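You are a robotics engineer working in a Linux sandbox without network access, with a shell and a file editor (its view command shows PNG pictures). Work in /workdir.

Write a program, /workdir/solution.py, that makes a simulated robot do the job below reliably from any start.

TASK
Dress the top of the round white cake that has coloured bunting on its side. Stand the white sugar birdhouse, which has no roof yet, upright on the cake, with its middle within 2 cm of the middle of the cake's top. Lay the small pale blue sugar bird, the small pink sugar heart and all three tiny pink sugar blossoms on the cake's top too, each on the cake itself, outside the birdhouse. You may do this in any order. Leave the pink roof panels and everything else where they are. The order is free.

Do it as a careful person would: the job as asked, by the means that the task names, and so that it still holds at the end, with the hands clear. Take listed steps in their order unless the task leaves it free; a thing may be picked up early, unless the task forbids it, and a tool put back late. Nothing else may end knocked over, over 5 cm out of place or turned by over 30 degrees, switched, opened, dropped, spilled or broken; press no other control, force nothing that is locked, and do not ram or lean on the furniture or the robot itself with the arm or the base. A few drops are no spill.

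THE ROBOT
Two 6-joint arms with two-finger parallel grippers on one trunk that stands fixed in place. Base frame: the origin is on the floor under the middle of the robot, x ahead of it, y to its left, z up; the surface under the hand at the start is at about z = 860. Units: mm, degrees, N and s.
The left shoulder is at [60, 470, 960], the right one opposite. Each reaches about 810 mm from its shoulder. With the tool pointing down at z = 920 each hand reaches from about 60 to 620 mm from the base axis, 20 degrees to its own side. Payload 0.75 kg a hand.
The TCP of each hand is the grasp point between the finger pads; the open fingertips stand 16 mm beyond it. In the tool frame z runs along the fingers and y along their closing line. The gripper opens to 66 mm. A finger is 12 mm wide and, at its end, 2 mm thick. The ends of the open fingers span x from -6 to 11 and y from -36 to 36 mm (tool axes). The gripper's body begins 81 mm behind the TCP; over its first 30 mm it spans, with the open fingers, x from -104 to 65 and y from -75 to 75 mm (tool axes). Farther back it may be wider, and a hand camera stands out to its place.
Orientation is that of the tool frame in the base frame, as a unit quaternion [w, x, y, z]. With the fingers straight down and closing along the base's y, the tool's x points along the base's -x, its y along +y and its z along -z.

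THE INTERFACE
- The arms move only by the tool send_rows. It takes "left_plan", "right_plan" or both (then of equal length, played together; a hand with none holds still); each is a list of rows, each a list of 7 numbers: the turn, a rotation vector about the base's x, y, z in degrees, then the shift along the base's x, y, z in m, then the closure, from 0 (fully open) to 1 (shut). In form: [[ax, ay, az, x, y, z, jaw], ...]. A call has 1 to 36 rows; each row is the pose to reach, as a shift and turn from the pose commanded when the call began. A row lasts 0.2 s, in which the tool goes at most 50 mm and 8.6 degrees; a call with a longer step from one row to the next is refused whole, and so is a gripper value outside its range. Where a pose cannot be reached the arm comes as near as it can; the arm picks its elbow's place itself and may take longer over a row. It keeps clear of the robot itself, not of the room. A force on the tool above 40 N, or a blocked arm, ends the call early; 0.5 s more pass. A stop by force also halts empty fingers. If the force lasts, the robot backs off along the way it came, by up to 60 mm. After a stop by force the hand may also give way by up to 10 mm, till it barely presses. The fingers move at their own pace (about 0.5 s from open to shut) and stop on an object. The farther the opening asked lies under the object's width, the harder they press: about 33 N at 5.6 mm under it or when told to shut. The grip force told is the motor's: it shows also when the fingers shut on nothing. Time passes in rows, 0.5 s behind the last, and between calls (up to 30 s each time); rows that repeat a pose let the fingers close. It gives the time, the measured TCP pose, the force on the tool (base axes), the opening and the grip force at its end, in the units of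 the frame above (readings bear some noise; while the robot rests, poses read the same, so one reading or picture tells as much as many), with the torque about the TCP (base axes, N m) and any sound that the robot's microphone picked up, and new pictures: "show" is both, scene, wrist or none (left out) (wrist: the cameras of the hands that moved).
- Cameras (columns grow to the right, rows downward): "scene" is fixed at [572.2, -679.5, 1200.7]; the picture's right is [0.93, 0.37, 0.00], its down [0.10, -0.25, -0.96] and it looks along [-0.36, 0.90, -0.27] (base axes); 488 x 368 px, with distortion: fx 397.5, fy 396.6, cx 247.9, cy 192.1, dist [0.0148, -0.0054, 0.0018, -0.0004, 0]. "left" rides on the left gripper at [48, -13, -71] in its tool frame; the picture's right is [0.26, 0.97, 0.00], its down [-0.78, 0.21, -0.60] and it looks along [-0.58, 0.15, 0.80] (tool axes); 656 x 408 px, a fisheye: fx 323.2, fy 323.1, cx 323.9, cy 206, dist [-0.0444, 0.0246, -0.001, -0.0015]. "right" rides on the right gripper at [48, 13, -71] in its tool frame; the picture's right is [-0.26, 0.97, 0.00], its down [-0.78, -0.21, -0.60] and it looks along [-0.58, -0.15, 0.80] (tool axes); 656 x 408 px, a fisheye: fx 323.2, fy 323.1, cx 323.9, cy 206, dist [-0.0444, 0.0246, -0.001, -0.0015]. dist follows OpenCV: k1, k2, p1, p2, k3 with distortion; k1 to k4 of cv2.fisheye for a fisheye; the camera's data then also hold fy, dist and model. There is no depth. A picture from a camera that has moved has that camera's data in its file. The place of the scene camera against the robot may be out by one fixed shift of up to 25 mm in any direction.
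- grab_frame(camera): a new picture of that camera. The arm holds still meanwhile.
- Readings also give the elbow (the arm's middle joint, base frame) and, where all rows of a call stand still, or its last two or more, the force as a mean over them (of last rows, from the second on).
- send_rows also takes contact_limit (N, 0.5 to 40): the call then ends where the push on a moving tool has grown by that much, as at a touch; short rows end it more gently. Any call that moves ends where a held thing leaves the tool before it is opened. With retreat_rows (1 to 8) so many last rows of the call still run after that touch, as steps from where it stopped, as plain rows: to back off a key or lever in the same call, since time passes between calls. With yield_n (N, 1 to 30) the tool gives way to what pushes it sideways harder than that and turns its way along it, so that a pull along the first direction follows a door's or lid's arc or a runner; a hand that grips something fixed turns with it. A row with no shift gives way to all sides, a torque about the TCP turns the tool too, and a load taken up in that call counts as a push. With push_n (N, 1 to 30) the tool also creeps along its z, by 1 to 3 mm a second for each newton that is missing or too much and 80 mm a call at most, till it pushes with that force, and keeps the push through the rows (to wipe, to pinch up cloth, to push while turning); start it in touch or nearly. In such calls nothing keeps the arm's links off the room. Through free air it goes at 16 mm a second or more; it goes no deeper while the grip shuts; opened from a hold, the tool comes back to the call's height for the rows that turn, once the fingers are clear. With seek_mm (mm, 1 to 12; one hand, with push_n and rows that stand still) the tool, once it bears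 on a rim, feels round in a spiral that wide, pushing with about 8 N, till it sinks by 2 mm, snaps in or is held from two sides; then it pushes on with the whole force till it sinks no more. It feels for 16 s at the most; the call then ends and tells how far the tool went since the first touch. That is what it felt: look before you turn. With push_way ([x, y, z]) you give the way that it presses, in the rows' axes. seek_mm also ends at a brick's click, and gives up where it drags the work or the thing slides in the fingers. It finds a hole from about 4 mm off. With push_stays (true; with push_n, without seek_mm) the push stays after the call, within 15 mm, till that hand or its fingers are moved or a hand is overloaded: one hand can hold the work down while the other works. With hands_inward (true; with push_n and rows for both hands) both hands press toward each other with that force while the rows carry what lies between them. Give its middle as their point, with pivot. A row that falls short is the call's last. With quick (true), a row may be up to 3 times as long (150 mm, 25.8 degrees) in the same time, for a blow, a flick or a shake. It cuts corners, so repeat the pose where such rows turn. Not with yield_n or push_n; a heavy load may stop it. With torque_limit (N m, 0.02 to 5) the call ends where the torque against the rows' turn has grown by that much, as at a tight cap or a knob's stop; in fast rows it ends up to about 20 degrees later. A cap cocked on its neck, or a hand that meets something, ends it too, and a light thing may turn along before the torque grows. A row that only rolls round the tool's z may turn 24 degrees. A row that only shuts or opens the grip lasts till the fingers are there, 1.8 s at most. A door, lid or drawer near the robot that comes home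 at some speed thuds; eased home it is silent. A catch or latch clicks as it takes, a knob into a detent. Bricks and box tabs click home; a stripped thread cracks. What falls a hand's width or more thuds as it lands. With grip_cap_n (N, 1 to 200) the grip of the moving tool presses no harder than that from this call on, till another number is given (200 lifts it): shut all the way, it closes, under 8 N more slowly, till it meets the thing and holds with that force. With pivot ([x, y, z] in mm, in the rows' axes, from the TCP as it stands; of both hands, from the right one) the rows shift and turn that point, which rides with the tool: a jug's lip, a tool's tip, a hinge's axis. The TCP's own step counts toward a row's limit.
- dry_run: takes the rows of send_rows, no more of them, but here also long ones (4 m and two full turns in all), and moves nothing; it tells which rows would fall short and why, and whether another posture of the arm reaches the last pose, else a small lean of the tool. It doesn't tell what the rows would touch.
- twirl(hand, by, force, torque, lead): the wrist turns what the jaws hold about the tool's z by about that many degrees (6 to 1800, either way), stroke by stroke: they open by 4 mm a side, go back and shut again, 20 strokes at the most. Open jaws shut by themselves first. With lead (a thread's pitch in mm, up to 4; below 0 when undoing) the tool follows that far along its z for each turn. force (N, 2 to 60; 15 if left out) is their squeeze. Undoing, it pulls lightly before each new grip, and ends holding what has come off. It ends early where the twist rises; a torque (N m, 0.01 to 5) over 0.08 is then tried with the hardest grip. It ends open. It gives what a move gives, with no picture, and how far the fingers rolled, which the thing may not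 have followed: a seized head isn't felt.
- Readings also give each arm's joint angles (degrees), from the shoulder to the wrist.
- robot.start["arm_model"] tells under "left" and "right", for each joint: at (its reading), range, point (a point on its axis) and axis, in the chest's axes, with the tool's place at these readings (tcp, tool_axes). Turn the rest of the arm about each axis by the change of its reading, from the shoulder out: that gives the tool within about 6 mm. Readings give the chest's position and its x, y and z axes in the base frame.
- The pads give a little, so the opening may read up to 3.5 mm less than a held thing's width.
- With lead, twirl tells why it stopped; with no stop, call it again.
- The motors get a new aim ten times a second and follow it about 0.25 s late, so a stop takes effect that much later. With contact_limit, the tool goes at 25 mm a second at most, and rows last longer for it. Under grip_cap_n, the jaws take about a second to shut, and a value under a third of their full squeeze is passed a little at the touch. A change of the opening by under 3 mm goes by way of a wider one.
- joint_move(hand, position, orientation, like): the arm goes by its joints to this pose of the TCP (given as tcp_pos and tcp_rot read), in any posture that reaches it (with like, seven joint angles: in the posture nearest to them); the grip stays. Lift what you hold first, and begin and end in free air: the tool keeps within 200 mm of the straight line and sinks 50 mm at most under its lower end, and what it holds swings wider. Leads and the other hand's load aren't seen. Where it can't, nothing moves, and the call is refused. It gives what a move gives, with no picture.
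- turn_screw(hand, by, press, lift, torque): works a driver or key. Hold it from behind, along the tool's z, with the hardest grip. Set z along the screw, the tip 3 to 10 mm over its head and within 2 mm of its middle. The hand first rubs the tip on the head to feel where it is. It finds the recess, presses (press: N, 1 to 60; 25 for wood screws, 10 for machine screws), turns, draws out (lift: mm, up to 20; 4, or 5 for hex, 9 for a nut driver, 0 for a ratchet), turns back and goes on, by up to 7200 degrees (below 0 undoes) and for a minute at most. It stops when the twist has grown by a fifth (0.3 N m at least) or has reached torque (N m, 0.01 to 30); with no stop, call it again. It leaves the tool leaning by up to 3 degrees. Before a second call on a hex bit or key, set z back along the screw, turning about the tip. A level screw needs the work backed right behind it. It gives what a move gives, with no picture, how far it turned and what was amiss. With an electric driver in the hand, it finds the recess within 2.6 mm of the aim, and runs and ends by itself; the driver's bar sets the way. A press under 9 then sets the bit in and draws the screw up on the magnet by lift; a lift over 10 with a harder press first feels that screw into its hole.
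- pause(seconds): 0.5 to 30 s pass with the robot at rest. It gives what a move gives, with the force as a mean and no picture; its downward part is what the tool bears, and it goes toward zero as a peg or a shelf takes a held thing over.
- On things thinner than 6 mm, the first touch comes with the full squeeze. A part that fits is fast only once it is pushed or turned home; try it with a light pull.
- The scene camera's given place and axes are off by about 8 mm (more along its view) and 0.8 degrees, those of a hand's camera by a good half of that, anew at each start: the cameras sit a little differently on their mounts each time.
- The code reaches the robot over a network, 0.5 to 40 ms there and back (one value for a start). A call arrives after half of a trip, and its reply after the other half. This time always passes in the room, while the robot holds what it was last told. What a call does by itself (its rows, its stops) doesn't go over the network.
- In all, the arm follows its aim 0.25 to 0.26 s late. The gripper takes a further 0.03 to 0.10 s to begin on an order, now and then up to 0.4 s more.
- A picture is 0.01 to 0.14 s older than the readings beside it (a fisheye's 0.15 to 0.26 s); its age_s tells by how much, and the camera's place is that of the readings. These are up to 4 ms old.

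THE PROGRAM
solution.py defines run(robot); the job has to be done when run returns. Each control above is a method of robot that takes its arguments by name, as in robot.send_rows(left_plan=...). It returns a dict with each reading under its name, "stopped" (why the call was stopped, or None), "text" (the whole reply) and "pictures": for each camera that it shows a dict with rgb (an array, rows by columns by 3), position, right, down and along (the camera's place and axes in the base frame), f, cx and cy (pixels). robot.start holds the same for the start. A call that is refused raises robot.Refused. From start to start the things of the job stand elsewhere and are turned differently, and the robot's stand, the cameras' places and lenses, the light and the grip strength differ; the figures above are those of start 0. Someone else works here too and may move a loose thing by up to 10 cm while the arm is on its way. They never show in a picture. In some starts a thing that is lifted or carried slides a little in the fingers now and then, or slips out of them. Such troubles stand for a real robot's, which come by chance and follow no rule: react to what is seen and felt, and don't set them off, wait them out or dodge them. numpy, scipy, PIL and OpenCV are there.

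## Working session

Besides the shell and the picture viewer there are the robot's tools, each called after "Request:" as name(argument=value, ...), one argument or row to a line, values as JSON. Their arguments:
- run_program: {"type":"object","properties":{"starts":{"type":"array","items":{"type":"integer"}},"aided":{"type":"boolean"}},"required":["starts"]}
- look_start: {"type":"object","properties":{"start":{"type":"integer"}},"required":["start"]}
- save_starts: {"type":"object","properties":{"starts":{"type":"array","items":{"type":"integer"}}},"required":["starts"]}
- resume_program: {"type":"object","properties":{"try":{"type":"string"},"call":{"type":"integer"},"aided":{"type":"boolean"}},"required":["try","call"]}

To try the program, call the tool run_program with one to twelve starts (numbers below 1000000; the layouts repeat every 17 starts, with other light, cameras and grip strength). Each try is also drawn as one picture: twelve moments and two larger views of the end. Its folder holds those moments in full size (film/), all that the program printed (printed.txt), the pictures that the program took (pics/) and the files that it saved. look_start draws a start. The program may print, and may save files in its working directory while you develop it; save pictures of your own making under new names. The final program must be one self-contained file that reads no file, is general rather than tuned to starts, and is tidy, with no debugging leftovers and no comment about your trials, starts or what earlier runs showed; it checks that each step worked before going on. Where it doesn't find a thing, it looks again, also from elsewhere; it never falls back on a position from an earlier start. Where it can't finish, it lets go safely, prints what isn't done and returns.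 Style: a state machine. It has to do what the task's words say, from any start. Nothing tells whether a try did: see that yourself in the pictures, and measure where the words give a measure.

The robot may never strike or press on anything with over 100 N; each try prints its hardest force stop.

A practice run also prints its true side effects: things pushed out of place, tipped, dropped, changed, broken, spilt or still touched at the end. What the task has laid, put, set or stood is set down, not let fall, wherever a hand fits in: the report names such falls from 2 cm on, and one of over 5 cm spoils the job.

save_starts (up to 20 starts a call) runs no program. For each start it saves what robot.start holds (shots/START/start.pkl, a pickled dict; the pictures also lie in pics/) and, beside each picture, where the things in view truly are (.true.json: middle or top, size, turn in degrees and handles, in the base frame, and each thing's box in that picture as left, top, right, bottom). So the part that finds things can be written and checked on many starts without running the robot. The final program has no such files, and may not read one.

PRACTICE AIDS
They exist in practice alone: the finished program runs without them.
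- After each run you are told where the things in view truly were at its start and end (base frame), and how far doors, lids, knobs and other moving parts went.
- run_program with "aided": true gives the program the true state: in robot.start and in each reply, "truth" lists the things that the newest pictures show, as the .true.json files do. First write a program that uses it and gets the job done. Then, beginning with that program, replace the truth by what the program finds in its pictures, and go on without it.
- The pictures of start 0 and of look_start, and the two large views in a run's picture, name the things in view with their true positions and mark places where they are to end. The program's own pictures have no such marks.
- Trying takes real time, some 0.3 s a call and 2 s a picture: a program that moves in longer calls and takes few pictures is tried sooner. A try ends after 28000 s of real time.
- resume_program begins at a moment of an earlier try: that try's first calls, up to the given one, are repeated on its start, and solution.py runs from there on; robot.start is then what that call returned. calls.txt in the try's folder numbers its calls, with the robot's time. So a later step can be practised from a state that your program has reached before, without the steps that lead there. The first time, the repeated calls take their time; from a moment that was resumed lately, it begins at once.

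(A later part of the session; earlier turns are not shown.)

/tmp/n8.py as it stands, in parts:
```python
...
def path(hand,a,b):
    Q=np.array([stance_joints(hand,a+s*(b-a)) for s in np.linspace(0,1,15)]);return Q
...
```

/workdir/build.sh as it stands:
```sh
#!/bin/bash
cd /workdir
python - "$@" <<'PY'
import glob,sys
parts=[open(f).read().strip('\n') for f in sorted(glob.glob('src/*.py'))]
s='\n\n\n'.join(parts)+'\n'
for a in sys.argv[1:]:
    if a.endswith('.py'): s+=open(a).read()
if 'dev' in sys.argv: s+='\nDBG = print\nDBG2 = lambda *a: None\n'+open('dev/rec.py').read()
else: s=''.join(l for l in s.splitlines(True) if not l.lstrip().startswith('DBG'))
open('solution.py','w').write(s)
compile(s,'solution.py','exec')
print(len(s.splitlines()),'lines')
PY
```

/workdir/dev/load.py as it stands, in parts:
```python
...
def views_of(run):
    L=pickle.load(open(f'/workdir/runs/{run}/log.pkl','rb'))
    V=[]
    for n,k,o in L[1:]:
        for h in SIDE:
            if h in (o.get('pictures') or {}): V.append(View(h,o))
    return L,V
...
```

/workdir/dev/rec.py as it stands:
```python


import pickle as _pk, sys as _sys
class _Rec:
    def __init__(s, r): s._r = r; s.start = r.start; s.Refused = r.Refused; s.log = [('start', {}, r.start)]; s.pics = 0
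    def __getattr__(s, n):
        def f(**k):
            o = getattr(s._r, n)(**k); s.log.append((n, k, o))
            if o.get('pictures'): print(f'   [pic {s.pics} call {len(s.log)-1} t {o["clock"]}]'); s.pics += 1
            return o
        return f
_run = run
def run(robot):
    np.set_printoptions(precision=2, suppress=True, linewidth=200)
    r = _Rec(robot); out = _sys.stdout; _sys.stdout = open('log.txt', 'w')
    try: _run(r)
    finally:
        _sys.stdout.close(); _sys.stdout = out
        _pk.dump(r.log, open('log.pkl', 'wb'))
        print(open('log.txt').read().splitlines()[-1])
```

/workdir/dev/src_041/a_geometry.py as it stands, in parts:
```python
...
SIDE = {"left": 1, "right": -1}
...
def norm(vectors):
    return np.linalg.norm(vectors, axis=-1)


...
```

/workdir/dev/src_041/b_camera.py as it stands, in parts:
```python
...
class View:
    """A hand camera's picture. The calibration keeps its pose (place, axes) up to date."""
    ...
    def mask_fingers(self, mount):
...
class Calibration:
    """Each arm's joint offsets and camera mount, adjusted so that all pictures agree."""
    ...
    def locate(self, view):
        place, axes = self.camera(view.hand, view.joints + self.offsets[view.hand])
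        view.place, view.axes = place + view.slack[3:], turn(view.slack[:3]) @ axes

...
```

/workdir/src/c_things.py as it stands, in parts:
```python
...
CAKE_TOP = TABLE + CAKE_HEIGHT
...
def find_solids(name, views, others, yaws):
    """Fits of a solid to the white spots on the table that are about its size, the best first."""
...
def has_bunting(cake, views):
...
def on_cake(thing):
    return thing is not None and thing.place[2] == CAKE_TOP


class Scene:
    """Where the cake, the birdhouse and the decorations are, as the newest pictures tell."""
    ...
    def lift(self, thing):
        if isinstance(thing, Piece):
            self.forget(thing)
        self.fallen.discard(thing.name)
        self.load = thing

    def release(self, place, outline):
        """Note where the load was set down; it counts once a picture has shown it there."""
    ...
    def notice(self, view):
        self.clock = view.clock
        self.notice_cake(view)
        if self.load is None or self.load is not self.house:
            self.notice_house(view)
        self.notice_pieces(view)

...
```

View /tmp/a.png

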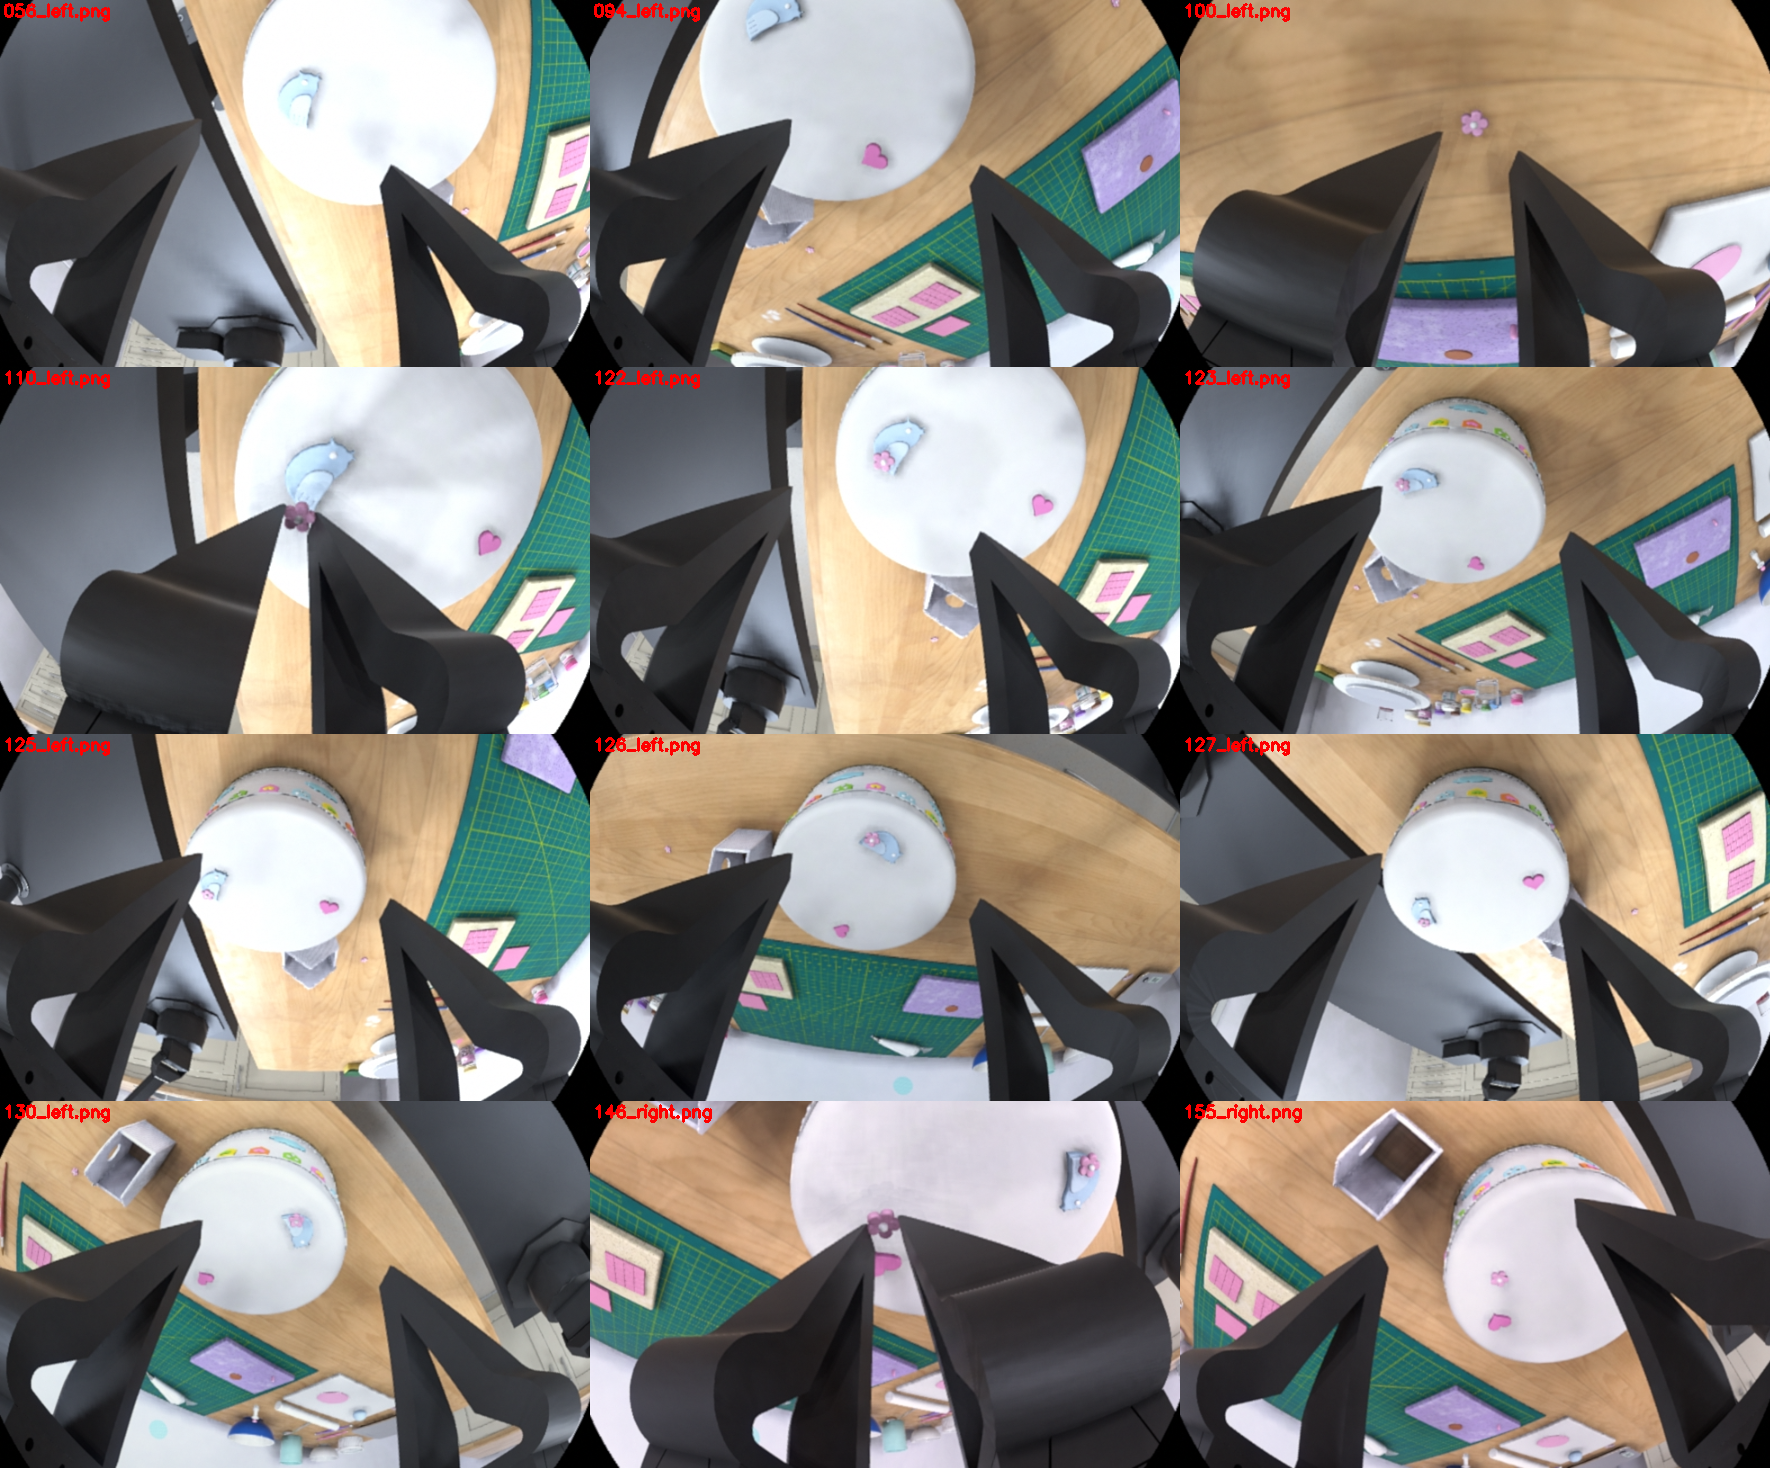

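```bash
cd /workdir && cat src/e_arm.py
```

```text
# ------------------------------------------------------------------ moving an arm

class Interrupted(Exception):
    """A step didn't go as planned; the job lets go, looks again and plans anew."""


def pressing(force):
    """The options of send_rows that keep the hand bearing down with a force."""
    return {"push_n": force, "push_way": [0, 0, -1]}


class Arm:
    """Moves one hand's pinch point through stances, making up for its soft joints."""

    FRICTION = np.array([0.2, 0.95, 0.38, 0.12, 0.18, 0.18])    # how far each joint trails
    SAG = np.array([0.0, 1.15, 0.3, 0.0, 0.1, 0.0])

    def __init__(self, robot, hand):
        self.robot, self.hand, self.reply = robot, hand, robot.start
        self.offsets = np.zeros(6)
        self.aimed_opening = FULL_OPENING
        self.stance = self.aim = None       # where the hand is wanted; the joints last commanded
        self.lead, self.trim = np.zeros(6), np.zeros(6)

    @property
    def opening(self):
        return self.reply[self.hand + "_width"]

    def pose(self):
        """Where the TCP truly is, and the tool's axes."""
        return forward(self.hand, read_joints(self.hand, self.reply) + self.offsets)

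    def measured(self):
        """The stance that the hand truly has."""
        tcp, axes = self.pose()
        yaw = self.stance[3] + wrap(bearing(axes[:, 1]) - 90 - self.stance[3])
        lean = np.degrees(np.arctan2(axes[:2, 2] @ heading(yaw), -axes[2, 2]))
        return np.r_[tcp + axes @ pinch_point(self.stance[4]), yaw, lean]

    def joints_at(self, stance):
        return stance_joints(self.hand, stance) - self.offsets

    def aim_for(self, joints):
        return joints + self.lead - self.SAG + self.trim

    def jump(self, stance):
        """Go through free air to a stance, which also tells anew what the robot aims at."""
        self.stance = np.array(stance, float)
        self.lead, self.trim = np.zeros(6), np.zeros(6)
        self.aim = self.joints_at(self.stance) - self.SAG
        tcp, axes = forward(self.hand, self.aim)
        x, y, z, w = Rotation.from_matrix(axes).as_quat().tolist()
        self.reply = self.robot.joint_move(hand=self.hand, position=tcp.tolist(),
                                           orientation=[w, x, y, z])

    def send(self, aims, show=False, **options):
        for first in range(0, len(aims), 36):
            part = aims[first:first + 36]
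            tcp, axes = forward(self.hand, self.aim)
            closure = float(np.clip(1 - self.aimed_opening / FULL_OPENING, 0, 1))
            rows = [[*turn_vector(a @ axes.T).tolist(), *((p - tcp) / 1000).tolist(), closure]
                    for p, a in (forward(self.hand, aim) for aim in part)]
            shown = "wrist" if show and first + 36 >= len(aims) else "none"
            self.reply = self.robot.send_rows(**{self.hand + "_plan": rows}, show=shown, **options)
            self.aim = part[-1]
            if self.reply["stopped"] or "out of reach" in self.reply["text"]:
                self.take_measured_stance()
                raise Interrupted(self.reply["stopped"] or "a pose was out of reach")

    def take_measured_stance(self):
        self.stance = np.r_[self.measured()[:4], self.stance[4]]
        self.aim = read_joints(self.hand, self.reply)
        self.lead, self.trim = np.zeros(6), self.aim - self.joints_at(self.stance) + self.SAG

    def go(self, *stances, speed=24.0, show=False, **options):
        """Pass through stances at speed mm a row at most, gently at both ends of each leg."""
        aims, before = [], self.joints_at(self.stance)
        for goal in stances:
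            leg = np.array(goal, float) - self.stance
            rows = max(1, int(np.ceil(1.3 * max(norm(leg[:3]) / speed, norm(leg[3:]) / 5.5))))
            for share in np.linspace(0, 1, rows + 1)[1:]:
                share = 0.5 * share + 0.5 * share * share * (3 - 2 * share)
                joints = self.joints_at(self.stance + share * leg)
                self.lead = (self.lead + 3 * (joints - before)).clip(-self.FRICTION, self.FRICTION)
                aims.append(self.aim_for(joints))
                before = joints
            self.stance = self.stance + leg
        self.send(aims + aims[-1:] * (2 if show else 0), show, **options)

    def correct(self):
        """Learn from how far the joints have stayed off the wanted stance."""
        miss = self.joints_at(self.stance) - read_joints(self.hand, self.reply)
        self.trim = np.clip(self.trim + 0.6 * miss, -2.5, 2.5)

    def lower(self, goal, heights):
        """Sink towards a stance, correcting the aim at each of some heights over it."""
        for height in heights:
            self.go(goal + [0, 0, height, 0, 0], speed=8)
            self.correct()
            DBG("   lower", height, self.measured()[:3] - self.stance[:3], self.reply[self.hand + "_wrist_force"][2])

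    def touch(self, surface, force):
        """Creep down until the hand bears on something, at or over the height surface."""
        height, pauses = self.measured()[2], 0
        for _ in range(12):
            rows = int(np.clip((height - surface) / force + 2, 2, 30)) if pauses == 0 else 4
            self.send([self.aim] * rows, **pressing(force))
            sunk, height = height - self.measured()[2], self.measured()[2]
            self.stance[2] -= sunk
            self.aim = self.aim_for(self.joints_at(self.stance))
            DBG("   touch", rows, round(height - surface, 1), self.measured()[:3] - self.stance[:3], self.reply[self.hand + "_wrist_force"][2], self.reply["clock"])
            pauses = pauses + 1 if sunk < 0.4 else 0
            if height < surface - 7:
                break
            if pauses > (0 if height < surface + 2 else 2):     # friction may hold it up a while
                return
        raise Interrupted("no surface was felt")

    def grip(self, opening):
        self.aimed_opening = opening
        self.send([self.aim] * 3)

    def close(self, force, width, **options):
        """Shut the fingers gently on something of a width; harder if they stick on the way."""
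        self.aimed_opening = 0.0
        for rows in (6, 2, 2, 3, 3, 3, 3):
            before = self.opening
            self.send([self.aim] * rows, grip_cap_n=force, **options)
            DBG("   close", self.opening, self.reply[self.hand + "_grasp_force"], self.measured()[:3] - self.stance[:3], self.reply[self.hand + "_wrist_force"][2], self.reply["clock"])
            if before - self.opening < 0.4:
                if self.opening < width + 1.5:
                    break
                force += 1

    def climb(self, by, **options):
        """Move straight up or down from where the robot last aimed, whatever that was."""
        closure = float(np.clip(1 - self.aimed_opening / FULL_OPENING, 0, 1))
        rows = [[0, 0, 0, 0, 0, float(z), closure] for z in np.linspace(0, by / 1000, 30)]
        self.reply = self.robot.send_rows(**{self.hand + "_plan": rows}, show="none", **options)

    def put_down(self, opening):
        """Sink until the load meets something, and open the fingers."""
        for _ in range(6):
            if self.measured()[2] < TABLE + 2:
                break
            self.climb(TABLE - 3 - self.measured()[2], contact_limit=12)
            if self.reply["stopped"]:
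                break
        self.aimed_opening = opening
        self.climb(0)
```

```bash
cd /workdir && echo '
MOST_STEPS = 36
' > /tmp/short.py && ./build.sh dev /tmp/short.py
```

```text
1899 lines
```

Request:
run_program(
  starts=[550072],
)

```text
start 550072: the program ran to its end; ended at 265 s after 113 calls; force stops 0; side effects: none; picture: runs/043_start550072/film.png
truly, at the start (base frame, mm): sugar bird middle [464.0, 319.0, 862.0], turned 65.0 degrees; display cake top top [340.0, 50.0, 960.0], turned -90.0 degrees; sugar blossom middle [386.0, -229.0, 862.0], turned 106.0 degrees; sugar blossom middle [462.0, -161.0, 862.0], turned -64.0 degrees; sugar blossom middle [457.0, 284.0, 862.0], turned 14.0 degrees; sugar heart middle [346.0, 281.0, 861.0], turned -48.0 degrees; sugar birdhouse middle [374.0, -83.0, 905.0], turned 0.0 degrees; display cake middle [340.0, 50.0, 910.0], turned -90.0 degrees; drying pad middle [635.0, 245.0, 869.0], turned -94.0 degrees; sugar roof panel middle [642.0, -103.0, 877.0], turned -84.0 degrees; sugar disc middle [660.0, 247.0, 876.0], turned -90.0 degrees
truly, at the end (base frame, mm): sugar bird middle [299.0, 60.0, 962.0], turned -76.0 degrees; display cake top top [341.0, 50.0, 960.0], turned -90.0 degrees; sugar blossom middle [329.0, -221.0, 862.0], turned 99.0 degrees; sugar blossom middle [389.0, 50.0, 962.0], turned -24.0 degrees; sugar heart middle [316.0, 97.0, 961.0], turned -82.0 degrees; sugar birdhouse middle [374.0, -83.0, 905.0], turned 0.0 degrees; sugar roof panel middle [648.0, -187.0, 877.0], turned -93.0 degrees; drying pad middle [645.0, -145.0, 869.0], turned -87.0 degrees; display cake middle [341.0, 50.0, 910.0], turned -90.0 degrees; dusting brush middle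 [640.0, -295.0, 865.0], turned 1.0 degrees; sugar roof panel middle [642.0, -103.0, 877.0], turned -84.0 degrees; glue brush middle [635.0, -335.0, 865.0], turned -2.0 degrees; sugar base plate middle [765.0, -165.0, 865.0], turned -86.0 degrees; display board middle [655.0, -535.0, 937.0], turned -90.0 degrees; turntable plate middle [655.0, -535.0, 925.0], turned to -0.0 degrees (shut 0.0, open 360.0); cake turntable middle [655.0, -535.0, 888.0], turned -90.0 degrees
truly, parts that move: plunger button slides from 0 (shut) to 5 (open) mm: -0 at the start, -0 to -0 on the way, -0 at the end; turntable plate turns from 0 (shut) to 360 (open) degrees: -0 at the start, -0 to -0 on the way, -0 at the end
Not done, or not seen done: bird, heart, blossom, birdhouse
```

```bash
cd /workdir && cp dev/solution_041.py solution.py && grep -v -E '^   (lower|touch|close|house fit|cake fit)' runs/043_start550072/log.txt | cut -c1-330
```

```text
survey None None
   [pic 0 call 3 t 6.3]
   [pic 1 call 4 t 11.2]
   [pic 2 call 5 t 14.8]
   [pic 3 call 7 t 23.8]
   [pic 4 call 8 t 28.2]
   [pic 5 call 10 t 34.8]
   [pic 6 call 11 t 39.8]
   [pic 7 call 12 t 43.3]
   [pic 8 call 14 t 52.4]
   [pic 9 call 15 t 56.7]
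agreement [np.int64(379), np.int64(383)] {'left': array([ 0.92, -0.19, -0.18, -2.28, -1.53,  2.31]), 'right': array([ 0.05, -0.5 ,  0.56, -0.25, -2.65,  1.62])}
choose None None
   pieces [('heart', [353.0, 282.0, 860.0], 1), ('bird', [472.0, 317.0, 860.0], 1), ('blossom', [463.0, 284.0, 860.0], 1), ('blossom', [393.0, -231.0, 860.0], 1), ('blossom', [469.0, -162.0, 860.0], 1)] house [380.56 -84.   860.  ] cake [347.23  48.86 860.  ]
approach bird None
   [pic 10 call 19 t 75.4]
align bird [471. 316. 977.  21.   0.]
   [pic 11 call 22 t 81.6]
   moved [0.27 0.05 0.  ] [470.97 314.86 860.    21.49   0.  ] gap 9.1
take bird [471. 315. 882.  21.   0.]
   width 16.7 18.8 [-0.52  0.14  1.89]
carry bird [471. 315. 877.  21.   0.]
   [pic 12 call 32 t 102.9]
lower bird [ 299.   59.  977. -120.    0.]
   lay [300.67  61.86 960.  ] [ 300.67   61.86  960.   -120.      0.  ] 16.7
let_go bird [ 301.   62.  963. -120.    0.]
verify bird [ 301.   62.  985. -120.    0.]
   [pic 13 call 41 t 112.9]
choose bird [ 301.   62. 1020. -120.    0.]
   pieces [('heart', [353.0, 282.0, 860.0], 1), ('blossom', [463.0, 283.0, 860.0], 1), ('blossom', [393.0, -231.0, 860.0], 1), ('blossom', [469.0, -162.0, 860.0], 1), ('bird', [303.0, 62.0, 960.0], 1)] house [380.56 -84.   860.  ] cake [347.11  47.85 860.  ]
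approach heart [ 301.   62. 1020. -120.    0.]
   [pic 14 call 42 t 117.2]
align heart [354. 279. 977. -94.   0.]
   [pic 15 call 45 t 125.4]
   moved [-0.08 -0.17  0.  ] [354.81 278.82 860.   -94.17   0.  ] gap 45.1
take heart [355. 279. 882. -91.   0.]
   width 13.3 13.4 [0.73 0.33 1.24]
carry heart [355. 279. 876. -94.   0.]
   [pic 16 call 54 t 142.0]
lower heart [ 323.   91.  977. -120.    0.]
   lay [323.59  93.07 960.  ] [ 323.59   93.07  960.   -120.      0.  ] 13.1
let_go heart [ 324.   93.  964. -120.    0.]
verify heart [ 324.   93.  985. -120.    0.]
   [pic 17 call 63 t 152.6]
choose heart [ 324.   93. 1020. -120.    0.]
   pieces [('blossom', [464.0, 284.0, 860.0], 1), ('blossom', [393.0, -231.0, 860.0], 1), ('blossom', [469.0, -162.0, 860.0], 1), ('bird', [304.0, 65.0, 960.0], 1), ('heart', [325.0, 97.0, 960.0], 1)] house [380.56 -84.   860.  ] cake [347.62  50.84 860.  ]
approach blossom [ 324.   93. 1020. -120.    0.]
   [pic 18 call 64 t 159.3]
align blossom [450. 290. 977. -23.   8.]
   [pic 19 call 67 t 168.1]
   moved [0.52 0.23 0.  ] [464.65 283.3  860.   -22.51   8.  ] gap 60.0
take blossom [464. 283. 882. -20.   8.]
   width 9.2 10.6 [0.65 2.95 1.38]
carry blossom [465. 283. 876. -23.   8.]
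   [pic 20 call 76 t 186.5]
lower blossom [397.  51. 977. -60.   8.]
   lay [396.62  50.84 960.  ] [396.62  50.84 960.   -60.     8.  ] 9.2
let_go blossom [397.  51. 960. -60.   8.]
verify blossom [397.  51. 985. -60.   8.]
   [pic 21 call 85 t 197.0]
choose blossom [ 380.   72. 1020.  -60.    0.]
   pieces [('blossom', [393.0, -231.0, 860.0], 1), ('blossom', [469.0, -162.0, 860.0], 1), ('bird', [305.0, 63.0, 960.0], 1), ('heart', [326.0, 94.0, 960.0], 1), ('blossom', [395.0, 50.0, 960.0], 1)] house [380.56 -84.   860.  ] cake [348.65  48.78 860.  ]
approach blossom [ 380.   72. 1020.  -60.    0.]
   [pic 22 call 87 t 208.7]
align blossom [ 466. -177.  977.   79.    8.]
   [pic 23 call 90 t 215.6]
   moved [-0.31 -0.33  0.  ] [ 469.56 -162.28  860.     80.42   15.  ] gap 29.2
take blossom [ 470. -162.  882.   79.   15.]
   width 9.2 10.7 [ 1.23 -0.63  0.81]
carry blossom [ 470. -162.  876.   80.   15.]
   [pic 24 call 99 t 232.6]
lower blossom [373.   8. 977.  60.  15.]
   lay [372.94   8.05 960.  ] [372.94   8.05 960.    60.    15.  ] 9.2
let_go blossom [373.   8. 965.  60.  15.]
verify blossom [373.   8. 985.  60.  15.]
   [pic 25 call 108 t 244.2]
choose blossom [ 340.  -42. 1020.   60.    0.]
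   pieces [('blossom', [393.0, -231.0, 860.0], 1), ('bird', [305.0, 55.0, 960.0], 1), ('heart', [325.0, 94.0, 960.0], 1), ('blossom', [395.0, 47.0, 960.0], 1), ('blossom', [370.0, 9.0, 960.0], 1)] house [381.75 -83.98 860.  ] cake [348.43  47.79 860.  ]
approach blossom [ 340.  -42. 1020.   60.    0.]
   [pic 26 call 109 t 248.6]
align blossom [ 380. -239.  977.   32.    8.]
   [pic 27 call 112 t 258.1]
align: the blossom isn't under the hand
give_up blossom [ 393. -230.  882.   35.    8.]
Not done, or not seen done: bird, heart, blossom, birdhouse
```

```bash
cd /workdir && cat runs/042_start550072/pics/110_left.json; echo; cat src/a_geometry.py | sed -n 20,129p; sed -n 1,175p src/b_camera.py
```

```text
{"position": [286.0, 95.8, 1063.1], "right": [0.9951, 0.0953, 0.0274], "down": [0.0638, -0.8264, 0.5595], "along": [0.076, -0.555, -0.8284], "f": 323.2, "cx": 323.9, "cy": 206.0, "fy": 323.1, "dist": [-0.0444, 0.0246, -0.001, -0.0015], "model": "fisheye", "age_s": 0.209}
SIDE = {"left": 1, "right": -1}
UP = np.array([0.0, 0.0, 1.0])
TABLE = 860.0
MAT_THICKNESS = 3.0


# ------------------------------------------------------------------ geometry and kinematics

UPPER_ARM = np.array([60.0, 0.0, 300.0])
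FOREARM = 300.0
HAND = 199.8
TIP_Z, TIP_NEAR, TIP_FAR = 16.0, 8.6, -1.2      # the fingertips' edge, in tool axes
FULL_OPENING = 66.0


def turn(vector):
    return Rotation.from_rotvec(vector, degrees=True).as_matrix()


def turn_vector(matrix):
    return Rotation.from_matrix(matrix).as_rotvec(degrees=True)


def about_y(angle):
    c, s = np.cos(np.radians(angle)), np.sin(np.radians(angle))
    return np.array([[c, 0, s], [0, 1, 0], [-s, 0, c]])


def about_z(angle):
    c, s = np.cos(np.radians(angle)), np.sin(np.radians(angle))
    return np.array([[c, -s, 0], [s, c, 0], [0, 0, 1]])


def heading(angle):
    return about_z(angle)[:2, 0]


def bearing(vector):
    return np.degrees(np.arctan2(vector[1], vector[0]))


def wrap(angle, period=360.0):
    return (angle + period / 2) % period - period / 2


def norm(vectors):
    return np.linalg.norm(vectors, axis=-1)


def tool_axes(yaw, lean):
    """Fingers down, then leant to point towards the bearing yaw; they close across it."""
    return about_z(yaw) @ about_y(180 - lean)


def shoulder(hand):
    return np.array([60.0, 470.0 * SIDE[hand], 960.0])


def forward(hand, q):
    """The TCP and the tool's axes at six joint angles."""
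    axes = about_z(q[0]) @ about_y(q[1])
    point = shoulder(hand) + axes @ UPPER_ARM
    axes = axes @ about_y(q[2])
    point = point + axes[:, 2] * FOREARM
    axes = axes @ about_z(q[3]) @ about_y(q[4]) @ about_z(q[5])
    return point + axes[:, 2] * HAND, axes


def inverse(hand, tcp, axes):
    """The joint angles for a pose; the arm comes out stretched where that is too far."""
    wrist = tcp - axes[:, 2] * HAND - shoulder(hand)
    upper, span = norm(UPPER_ARM), norm(wrist)
    crook = np.degrees(np.arctan2(UPPER_ARM[0], UPPER_ARM[2]))
    bend, rise = np.degrees(np.arccos(np.clip(
        [(span ** 2 - upper ** 2 - FOREARM ** 2) / (2 * upper * FOREARM),
         (span ** 2 + upper ** 2 - FOREARM ** 2) / (2 * upper * span)], -1, 1)))
    swing = bearing(wrist)
    lift = np.degrees(np.arctan2(norm(wrist[:2]), wrist[2])) - rise - crook
    m = (about_z(swing) @ about_y(lift + bend + crook)).T @ axes
    wrist_angles = np.degrees([np.arctan2(m[1, 2], m[0, 2]), np.arccos(np.clip(m[2, 2], -1, 1)),
                               np.arctan2(m[2, 1], -m[2, 0])])
    return np.array([swing, lift, bend + crook, *wrist_angles])


def comfortable(q):
    """Whether joint angles keep well away from the stretched arm and from every limit."""
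    return 40 < q[2] < 160 and abs(q[3]) < 70 and 20 < q[4] < 118 and abs(q[5]) < 155


def read_joints(hand, reply):
    w, x, y, z = reply[hand + "_tcp_rot"]
    return inverse(hand, np.array(reply[hand + "_tcp_pos"]),
                   Rotation.from_quat([x, y, z, w]).as_matrix())


def pinch_point(lean):
    """The middle of what the pads catch of a flat thing, level with their low corner."""
    return np.array([10.5, 0.0, TIP_Z]) + 5.5 * np.exp(-abs(lean) / 20) * tool_axes(0, lean)[0]


def stance_pose(stance):
    """The TCP and the tool's axes at a stance: the pinch point's x, y, z, the yaw and the lean."""
    axes = tool_axes(stance[3], stance[4])
    return stance[:3] - axes @ pinch_point(stance[4]), axes


def stance_joints(hand, stance):
    return inverse(hand, *stance_pose(np.asarray(stance, float)))


# ------------------------------------------------------------------ pictures and calibration

GRID_ORIGIN = np.array([150.0, -640.0])         # the part of the table that is mapped
GRID_SIZE = np.array([700.0, 1280.0])


def table_grid(step, z=TABLE, origin=GRID_ORIGIN, size=GRID_SIZE):
    x, y = np.meshgrid(*(np.arange(o, o + s, step) for o, s in zip(origin, size)), indexing="ij")
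    return np.stack([x, y, np.full_like(x, z)], -1).astype(np.float32)


def blur(image, sigma):
    return cv2.GaussianBlur(image, (0, 0), sigma)


def disc(radius):
    return cv2.getStructuringElement(cv2.MORPH_ELLIPSE, (2 * radius + 1, 2 * radius + 1))


def finger_sections(opening, side):
    """Corners of a finger's cross-sections from its tip to the rail, in tool axes."""
    middle = (TIP_NEAR + TIP_FAR) / 2
    # height over the tip; then y and half the width, of the inner and of the outer face
    shape = ((0, 0, 5, 2.2, 5), (44, 4.3, 21, 21.3, 14), (54, 5.3, 25, 29, 22),
             (66, 6.5, 25, 31, 22), (72, 7, 18, 33, 18), (97, 7, 20, 33, 20))
    return np.array([[[middle + x * half, side * (opening / 2 + y), TIP_Z - row[0]]
                      for y, half in (row[1:3], row[3:]) for x in (-1, 1)] for row in shape])


def finger_edges(opening):
    """Points on the fingers' outline as the hand camera sees it, and the outline's direction."""
    points, directions = [], []
    for side in (-1, 1):
        def at(x, y, height):
            return np.array([x, side * (opening / 2 + y), TIP_Z - height])
        for a, b, shares in ((at(TIP_NEAR, 2.16, 0), at(14.2, 14.3, 28), np.linspace(0.12, 1, 14)),
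                             (at(TIP_FAR, 0, 0), at(TIP_NEAR, 0, 0), np.linspace(0.2, 0.8, 6)),
                             (at(-14.2, 3.5, 36), at(TIP_FAR, 0, 0), np.linspace(0, 0.9, 14))):
            points.append(a + np.outer(shares, b - a))
            directions.append(np.tile(side * (b - a) / norm(b - a), (len(shares), 1)))
    return np.vstack(points), np.vstack(directions)


def stretch(angle, lens):
    """The fisheye's distortion at an angle from its axis."""
    t = angle * angle
    return 1 + t * (lens[0] + t * (lens[1] + t * (lens[2] + t * lens[3])))


@functools.cache
def pixel_rays(shape, focal, centre, lens):
    """The direction of every pixel, in the camera's axes."""
    flat = (np.moveaxis(np.indices(shape)[::-1], 0, -1) - centre) / focal
    radius = angle = norm(flat)[..., None] + 1e-9
    for _ in range(6):
        angle = radius / stretch(angle, lens)
    return np.concatenate([np.sin(angle) * flat / radius, np.cos(angle)], -1).astype(np.float32)


class View:
    """A hand camera's picture. The calibration keeps its pose (place, axes) up to date."""

    def __init__(self, hand, reply):
        picture = reply["pictures"][hand]
        self.hand, self.rgb, self.clock = hand, picture["rgb"], reply["clock"]
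        self.focal = np.array([picture["f"], picture["fy"]], np.float32)
        self.centre = np.array([picture["cx"], picture["cy"]], np.float32)
        self.lens = tuple(map(float, picture["dist"]))
        self.rays = pixel_rays(self.rgb.shape[:2], tuple(self.focal), tuple(self.centre), self.lens)
        self.opening = reply[hand + "_width"]
        self.joints = read_joints(hand, reply)
        self.place = np.array(picture["position"], float)
        self.axes = Rotation.from_matrix(
            np.array([picture[name] for name in ("right", "down", "along")]).T).as_matrix()
        tcp, axes = forward(hand, self.joints)
        self.given_mount = axes.T @ (self.place - tcp), axes.T @ self.axes
        self.slack = np.zeros(6)        # the turn and shift that the arm's model leaves over
        self.free = None                # the pixels that the fingers don't hide
        smooth = blur(self.rgb.astype(np.float32), 0.7)
        brightest = smooth.max(-1)
        self.pale = smooth.min(-1) / (brightest + 8) * np.clip(brightest / 50 - 0.6, 0, 1)

    def pixels_of_local(self, points):
        radius = np.hypot(points[..., 0], points[..., 1]) + 1e-9
        angle = np.minimum(np.arctan2(radius, points[..., 2]), 1.6)
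        scale = angle * stretch(angle, self.lens) / radius
        return points[..., :2] * scale[..., None] * self.focal + self.centre

    def local(self, points):
        return (points - self.place.astype(points.dtype)) @ self.axes.astype(points.dtype)

    def pixels(self, points):
        return self.pixels_of_local(self.local(np.asarray(points)))

    def sample(self, image, points):
        """An image's values at a two-dimensional array of points; 0 outside the picture."""
        where = self.pixels(points).astype(np.float32)
        return cv2.remap(image, where[..., 0], where[..., 1], cv2.INTER_LINEAR)

    def footprint(self, points):
        """About how many mm of a level surface one pixel covers at points."""
        away = points - self.place.astype(points.dtype)
        return (away * away).sum(-1) / np.abs(away[..., 2]) / self.focal[0]

    def mask_fingers(self, mount):
        lit = cv2.dilate(self.rgb.max(-1), disc(2)) > 12
        hidden = (~lit).astype(np.uint8)
        for side in (-1, 1):
            sections = (finger_sections(self.opening, side) - mount[0]) @ mount[1]
            for pair in zip(sections, sections[1:]):
                hull = cv2.convexHull(self.pixels_of_local(np.vstack(pair)).astype(np.int32))
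                cv2.fillConvexPoly(hidden, hull, 1)
        self.free = 1 - cv2.dilate(hidden, disc(3)).astype(np.float32)

    def surfaces(self):
        """Masks of the bare wood and of the green cutting mat."""
        r, g, b = cv2.split(blur(self.rgb.astype(np.float32), 1))
        wood = ((r > 70) & (r > g) & (g > 1.08 * b) & (r > 1.2 * b)).astype(np.uint8)
        mat = ((g > 1.15 * r) & (g > 45)).astype(np.uint8)
        return (cv2.morphologyEx(wood, cv2.MORPH_OPEN, disc(3)),
                cv2.morphologyEx(mat, cv2.MORPH_CLOSE, disc(2)))


def fit_mount(views):
    """The camera's place and axes on the tool, from the fingers' outline in its pictures."""
    place = np.mean([view.given_mount[0] for view in views], 0)
    axes = Rotation.from_matrix([view.given_mount[1] for view in views]).mean().as_matrix()
    view = views[0]
    bright = np.median([v.rgb.max(-1) for v in views], 0)
    points, directions = finger_edges(np.mean([v.opening for v in views]))

    def project(change, tool_points):
        return view.pixels_of_local((tool_points - place - change[3:]) @ turn(change[:3]) @ axes)

    change = np.zeros(6)
    for reach in (45, 25, 12, 6, 3, 3):
        pixels = project(change, points)
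        along = project(change, points + 0.1 * directions) - pixels
        outward = along[:, ::-1] * [1, -1] / norm(along)[:, None]
        steps = np.arange(-reach - 3, reach + 3.1, 0.25)
        probes = pixels[:, None] + steps[:, None] * outward[:, None]
        values = map_coordinates(bright, [probes[..., 1], probes[..., 0]], order=1, mode="nearest")
        windows = np.lib.stride_tricks.sliding_window_view(values, 25, axis=1)
        dark, light = windows[..., 0], windows[..., -1]
        contrast = (light - dark) / (light + dark + 20) * (dark < 110)
        best = contrast.argmax(1)
        edge = windows[np.arange(len(best)), best]
        lit_share = np.clip((edge - edge[:, :1]) / (edge[:, -1:] - edge[:, :1] + 1e-6), 0, 1)
        found = pixels + (steps[best] + 6.125 - 0.25 * lit_share.sum(1))[:, None] * outward
        weight = (contrast.max(1) > 0.2) / max(0.5, reach / 10)
        change = least_squares(
            lambda c: np.r_[((project(c, points) - found) * outward).sum(1) * weight,
                            c[:3] / 0.4, c[3:] / 8], change, loss="soft_l1").x
    return place + change[3:], turn(change[:3]) @ axes


class Grain:
    """The fine pattern of wood and mat that a view shows, laid flat on the table's plane."""

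    def __init__(self, view, step):
        self.view, self.step, self.place, self.axes = view, step, view.place, view.axes
        grid = table_grid(step)
        wood, mat = view.surfaces()
        usable = cv2.erode((wood | mat) * view.free, disc(2))
        shade = np.log(view.rgb.sum(-1, dtype=np.float32) + 20)
        both = view.sample(cv2.merge([shade, usable, mat.astype(np.float32)]), grid)
        self.seen = ((both[..., 1] > 0.99) & (view.footprint(grid) < 2.6)).astype(np.float32)
        self.on_mat = both[..., 2] > 0.5
        fine, wide = (blur(both[..., 0] * self.seen, sigma) / (blur(self.seen, sigma) + 1e-6)
                      for sigma in (1.0 / step, 5.0 / step))
        self.pattern = (fine - wide) * self.seen

    def rays(self, cells):
        points = np.c_[GRID_ORIGIN + cells * self.step, np.full(len(cells), TABLE)]
        return (points - self.place) @ self.axes
```

```bash
cd /workdir && sed -n 225,311p src/b_camera.py; cat >> dev/load.py <<'E'
def clean_views(run,twin,openings):
    """views of a run without a log; the camera mounts come from a logged run on the same start"""
    _,W=views_of(twin);V=[]
    M={h:(np.mean([w.given_mount[0] for w in W if w.hand==h],0),Rotation.from_matrix([w.given_mount[1] for w in W if w.hand==h]).mean().as_matrix()) for h in SIDE}
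    for f in sorted(glob.glob(f'/workdir/runs/{run}/pics/*.json')):
        n,h=os.path.basename(f)[:-5].split('_');n=int(n)
        if n==0: continue
        p=json.load(open(f));p['rgb']=cv2.imread(f[:-4]+'png')[...,::-1].copy()
        A=Rotation.from_matrix(np.array([p[k] for k in('right','down','along')]).T).as_matrix()@M[h][1].T
        x,y,z,w=Rotation.from_matrix(A).as_quat()
        V.append(View(h,{'pictures':{h:p},'clock':float(n),h+'_width':openings.get(n,66.),h+'_tcp_pos':p['position']-A@M[h][0],h+'_tcp_rot':[w,x,y,z]}))
    return V
E
cat > /tmp/r1.py <<'E'
exec(open('/workdir/dev/load.py').read())
V=clean_views('042_start550072','043_start550072',{32:33,45:16.7,59:27,72:27,84:13.2,100:24.6,110:9.2,136:24.6,146:9.2,160:24.6,171:9.2})
f='/tmp/cal_042.pkl'
if os.path.exists(f):
    C=Calibration.__new__(Calibration);C.offsets,C.mounts,sl=pickle.load(open(f,'rb'))
    for v,s in zip(V,sl): v.slack=s
else:
    C=Calibration(V[:10]);pickle.dump((C.offsets,C.mounts,[v.slack for v in V[:10]]),open(f,'wb'))
for v in V: v.mask_fingers(C.mounts[v.hand]);C.locate(v)
cake=next(fit for fit in find_solids("cake",V[:10],[],(0,)) if fit.support>0.4 and has_bunting(fit,V[:10]))
S=Scene(cake,V[:10])
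E
cat > /tmp/r2.py <<'E'
exec(open('/tmp/r1.py').read())
def DBG2(s,*a):
    if s.level==CAKE_TOP: print('      blob',*a)
for v in V[10:32]:
    if v.clock==56:
        b=[p for p in S.pieces if p.name=='bird'][0];S.lift(b);S.release(np.array([301,62,960.]),b.outline)
    print(int(v.clock));S.notice(v)
    print('  ',[(p.name,p.place.round().tolist(),int(p.flat),round(float(p.coarseness),2),round(float(norm(p.outline).max()),1)) for p in S.pieces if on_cake(p)],S.cake.place)
E
time python /tmp/r2.py
```

```text
    def __init__(self, views):
        self.views, self.ties = list(views), []
        self.offsets = {hand: np.zeros(6) for hand in SIDE}
        self.mounts = {hand: fit_mount([v for v in views if v.hand == hand]) for hand in SIDE}
        for view in views:
            view.mask_fingers(self.mounts[view.hand])
            self.locate(view)
        for step, reach, tolerance in ((2.0, 36, 3.0), (2.0, 36, 1.5), (1.25, 6, 0.5)):
            grains = [Grain(view, step) for view in views]
            self.ties = list(filter(None, (one.match(other, reach)
                                           for one, other in itertools.combinations(grains, 2))))
            self.adjust(tolerance)

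    def view(self, hand, reply):
        view = View(hand, reply)
        view.mask_fingers(self.mounts[hand])
        self.locate(view)
        return view

    def agreement(self, hand):
        """How many patches of a hand's pictures meet their counterparts within a millimetre."""
        total = 0
        for tie in self.ties:
            if all(view.hand == hand for view in tie.views):
                (a, _), (b, _) = (self.landing(view, rays, tie.heights)
                                  for view, rays in zip(tie.views, tie.rays))
                total += (norm(a - b) < 1).sum()
        return total

    def camera(self, hand, joints):
        tcp, axes = forward(hand, joints)
        return tcp + axes @ self.mounts[hand][0], axes @ self.mounts[hand][1]

    def locate(self, view):
        place, axes = self.camera(view.hand, view.joints + self.offsets[view.hand])
        view.place, view.axes = place + view.slack[3:], turn(view.slack[:3]) @ axes

    def joint_effects(self, view):
        """The camera's turn and shift for a degree of each joint."""
        joints = view.joints + self.offsets[view.hand]
        place, axes = self.camera(view.hand, joints)
        moved = [self.camera(view.hand, joints + 0.01 * unit) for unit in np.eye(6)]
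        return np.array([np.r_[turn_vector(a @ axes.T), p - place] for p, a in moved]).T / 0.01

    @staticmethod
    def landing(view, rays, heights):
        """Where rays meet the table, and how that changes with the camera's turn and shift."""
        rays = rays @ view.axes.T
        rays = rays * ((heights - view.place[2]) / rays[:, 2])[:, None]
        slide = np.zeros((len(rays), 2, 3))
        slide[:, :, :2] = np.eye(2)
        slide[:, :, 2] = -rays[:, :2] / rays[:, 2:]
        swing = np.radians(np.cross(rays[:, None], slide))
        return (view.place + rays)[:, :2], np.concatenate([swing, slide], -1)

    def adjust(self, tolerance):
        """Robust Gauss-Newton on the joint offsets and on each view's slack."""
        arm_at = {hand: 6 * i + np.arange(6) for i, hand in enumerate(SIDE)}
        view_at = {view: 12 + 6 * i + np.arange(6) for i, view in enumerate(self.views)}
        prior = np.diag(np.r_[np.tile(self.OFFSET_SPREAD, 2),
                              np.tile(self.SLACK_SPREAD, len(self.views))] ** -2.0)
        for hand in SIDE:
            joints = np.mean([view.joints for view in self.views if view.hand == hand], 0)
            shifts = np.array([forward(hand, joints + unit)[0] - forward(hand, joints)[0]
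                               for unit in np.eye(6)]) / self.TCP_SPREAD
            prior[np.ix_(arm_at[hand], arm_at[hand])] += shifts @ shifts.T
        for _ in range(12):
            state = np.concatenate([self.offsets[h] for h in SIDE] + [v.slack for v in self.views])
            effects = {view: np.c_[self.joint_effects(view), np.eye(6)] for view in self.views}
            normal, slope = prior.copy(), prior @ state
            for tie in self.ties:
                (a, da), (b, db) = (self.landing(view, rays, tie.heights)
                                    for view, rays in zip(tie.views, tie.rays))
                miss = (tie.weights @ (a - b)[..., None])[..., 0]
                trust = 1.5 / tolerance / np.sqrt(1 + (2 * norm(miss) / tolerance) ** 2)
                rows = np.concatenate([da @ effects[tie.views[0]], -db @ effects[tie.views[1]]], -1)
                rows = (tie.weights @ rows * trust[:, None, None]).reshape(-1, 24)
                at = np.concatenate([np.r_[arm_at[v.hand], view_at[v]] for v in tie.views])
                np.add.at(normal, np.ix_(at, at), rows.T @ rows)
                np.add.at(slope, at, rows.T @ (miss * trust[:, None]).ravel())
            state = state - np.linalg.solve(normal, slope)
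            self.offsets = {hand: state[arm_at[hand]] for hand in SIDE}
            for view in self.views:
                view.slack = state[view_at[view]]
                self.locate(view)


28
   [] [346.92  49.15 860.  ]
32
   [] [346.92  49.15 860.  ]
45
      blob [296.43  48.93 960.  ] [20.55 36.25] 0.41585505 [-0.13  0.12] []
   [] [348.72  51.33 860.  ]
56
      blob [303.05  64.33 960.  ] [15.69 27.7 ] 0.48319617 [-0.12  0.01] []
   [('bird', [299.0, 58.0, 960.0], 1, inf, 16.9)] [347.17  47.51 860.  ]
58
      blob [301.21  61.99 960.  ] [18.54 28.94] 0.7583679 [-0.12  0.11] [(False, np.float64(0.6045583774466243), 'bird')]
      blob [397.99   7.16 960.  ] [ 1.85 20.8 ] 1.3230405 [ 0.06 -0.07] []
   [('bird', [301.0, 62.0, 960.0], 1, 0.76, 15.5)] [347.39  50.26 860.  ]
59
   [('bird', [302.0, 60.0, 960.0], 1, 0.76, 15.5)] [348.08  48.49 860.  ]
63
   [('bird', [302.0, 60.0, 960.0], 1, 0.76, 15.5)] [348.08  48.49 860.  ]
67
      blob [303.19  66.3  960.  ] [18.31 27.79] 1.8726654 [-0.09  0.04] [(False, np.float64(0.510659182945863), 'bird')]
   [('bird', [302.0, 61.0, 960.0], 1, 0.76, 15.5)] [347.68  48.87 860.  ]
68
      blob [306.7   75.67 960.  ] [14.7 25. ] 1.9058863 [-0.01  0.  ] []
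      blob [305.15  73.12 960.  ] [ 5.6 17.6] 1.9432322 [-0.11  0.08] [(True, np.float64(0.3316290259981891), 'bird')]
      blob [379.62  68.58 960.  ] [28.47 39.23] 2.1733289 [0. 0.] []
      blob [403.89  77.94 960.  ] [14.42 46.2 ] 2.1674814 [0.   0.01] []
   [('bird', [305.0, 73.0, 960.0], 0, inf, 9.6)] [347.19  47.67 860.  ]
72
   [('bird', [305.0, 73.0, 960.0], 0, inf, 9.6)] [347.19  47.67 860.  ]
84
      blob [339.54 -18.46 960.  ] [ 2.23 21.98] 0.6102072 [ 0.08 -0.09] []
      blob [397.84  32.66 960.  ] [12.65 19.08] 0.41589215 [0.52 0.36] []
   [('bird', [305.0, 73.0, 960.0], 0, inf, 9.6)] [347.19  47.67 860.  ]
94
      blob [302.67  59.9  960.  ] [18.01 29.42] 0.48658052 [-0.12  0.1 ] []
      blob [392.59  38.52 960.  ] [12.5  16.39] 0.56957465 [0.51 0.37] [(False, np.float64(0.29906975904738786), 'heart')]
   [('bird', [306.0, 75.0, 960.0], 0, inf, 9.6), ('heart', [393.0, 39.0, 960.0], 1, 0.57, 8.5)] [348.47  49.51 860.  ]
96
   [('bird', [306.0, 75.0, 960.0], 0, inf, 9.6), ('heart', [393.0, 39.0, 960.0], 1, 0.57, 8.5)] [348.47  49.51 860.  ]
100
   [('bird', [306.0, 75.0, 960.0], 0, inf, 9.6), ('heart', [393.0, 39.0, 960.0], 1, 0.57, 8.5)] [348.47  49.51 860.  ]
110
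      blob [301.68  57.98 960.  ] [19.79 39.37] 0.36177158 [-0.11  0.12] []
      blob [392.86  37.85 960.  ] [12.92 17.7 ] 0.739969 [0.5  0.36] [(False, np.float64(0.23389135866783464), 'heart')]
   [('bird', [306.0, 77.0, 960.0], 0, inf, 9.6), ('heart', [393.0, 38.0, 960.0], 1, 0.57, 9.0)] [347.7   51.38 860.  ]
122
      blob [301.48  60.54 960.  ] [18.54 31.73] 0.4718038 [-0.11  0.11] [(False, np.float64(0.4427628203479556), 'bird')]
      blob [393.16  38.01 960.  ] [12.68 17.04] 0.74000084 [0.48 0.35] [(False, np.float64(0.14190259512363046), 'heart')]
   [('heart', [393.0, 38.0, 960.0], 1, 0.57, 8.7), ('bird', [301.0, 61.0, 960.0], 1, 0.47, 16.4)] [346.62  50.03 860.  ]
123
      blob [300.36  61.56 960.  ] [18.29 31.9 ] 0.7628274 [-0.12  0.11] [(False, np.float64(0.5964527400484996), 'bird')]
      blob [401.5   15.59 960.  ] [11.58 66.09] 1.3114198 [ 0.07 -0.07] []
      blob [391.45  39.31 960.  ] [12.26 16.63] 1.147632 [0.49 0.35] [(False, np.float64(0.20555212648015053), 'heart')]
   [('heart', [391.0, 39.0, 960.0], 1, 0.57, 8.8), ('bird', [300.0, 62.0, 960.0], 1, 0.47, 16.3)] [347.31  50.36 860.  ]
125
      blob [302.17  61.69 960.  ] [18.73 34.78] 0.94136685 [-0.09  0.07] []
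      blob [393.48  38.64 960.  ] [12.92 15.73] 0.97772527 [0.47 0.33] [(False, np.float64(0.10644544711376887), 'heart')]
   [('heart', [393.0, 39.0, 960.0], 1, 0.57, 8.4), ('bird', [301.0, 61.0, 960.0], 1, 0.47, 16.3)] [348.21  49.34 860.  ]
126
      blob [299.3   60.61 960.  ] [18.64 29.93] 0.71765816 [-0.12  0.12] [(False, np.float64(0.6812941156997072), 'bird')]
      blob [389.93  37.85 960.  ] [11.9 16.8] 1.1778636 [0.5  0.36] [(False, np.float64(0.24017430720420085), 'heart')]
      blob [403.33  83.79 960.  ] [ 2.69 26.91] 1.285054 [ 0.07 -0.06] []
   [('heart', [390.0, 38.0, 960.0], 1, 0.57, 8.5), ('bird', [299.0, 61.0, 960.0], 1, 0.47, 15.8)] [345.73  50.03 860.  ]
127
      blob [302.57  59.91 960.  ] [18.29 35.14] 1.0615227 [-0.09  0.08] [(True, np.float64(0.07009250259985556), 'bird')]
      blob [394.13  37.99 960.  ] [12.92 15.25] 0.862798 [0.44 0.33] [(False, np.float64(0.19765177510091536), 'heart')]
   [('heart', [394.0, 38.0, 960.0], 1, 0.57, 7.9), ('bird', [302.0, 59.0, 960.0], 1, 0.47, 15.8)] [348.22  48.67 860.  ]
130
      blob [299.12  59.71 960.  ] [18.19 30.05] 0.7644696 [-0.12  0.1 ] [(False, np.float64(0.4576273978257413), 'bird')]
      blob [389.74  36.7  960.  ] [12.5  16.46] 1.1135092 [0.48 0.35] [(False, np.float64(0.16078336712563907), 'heart')]
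      blob [395.88  92.17 960.  ] [ 2.35 25.45] 1.313229 [ 0.08 -0.08] []
   [('heart', [390.0, 37.0, 960.0], 1, 0.57, 8.6), ('bird', [299.0, 60.0, 960.0], 1, 0.47, 16.6)] [345.22  48.92 860.  ]
133
   [('heart', [392.0, 40.0, 960.0], 1, 0.57, 8.6), ('bird', [301.0, 63.0, 960.0], 1, 0.47, 16.6)] [347.53  52.04 860.  ]
real	0m19.389s
user	0m18.942s
sys	0m0.789s
```

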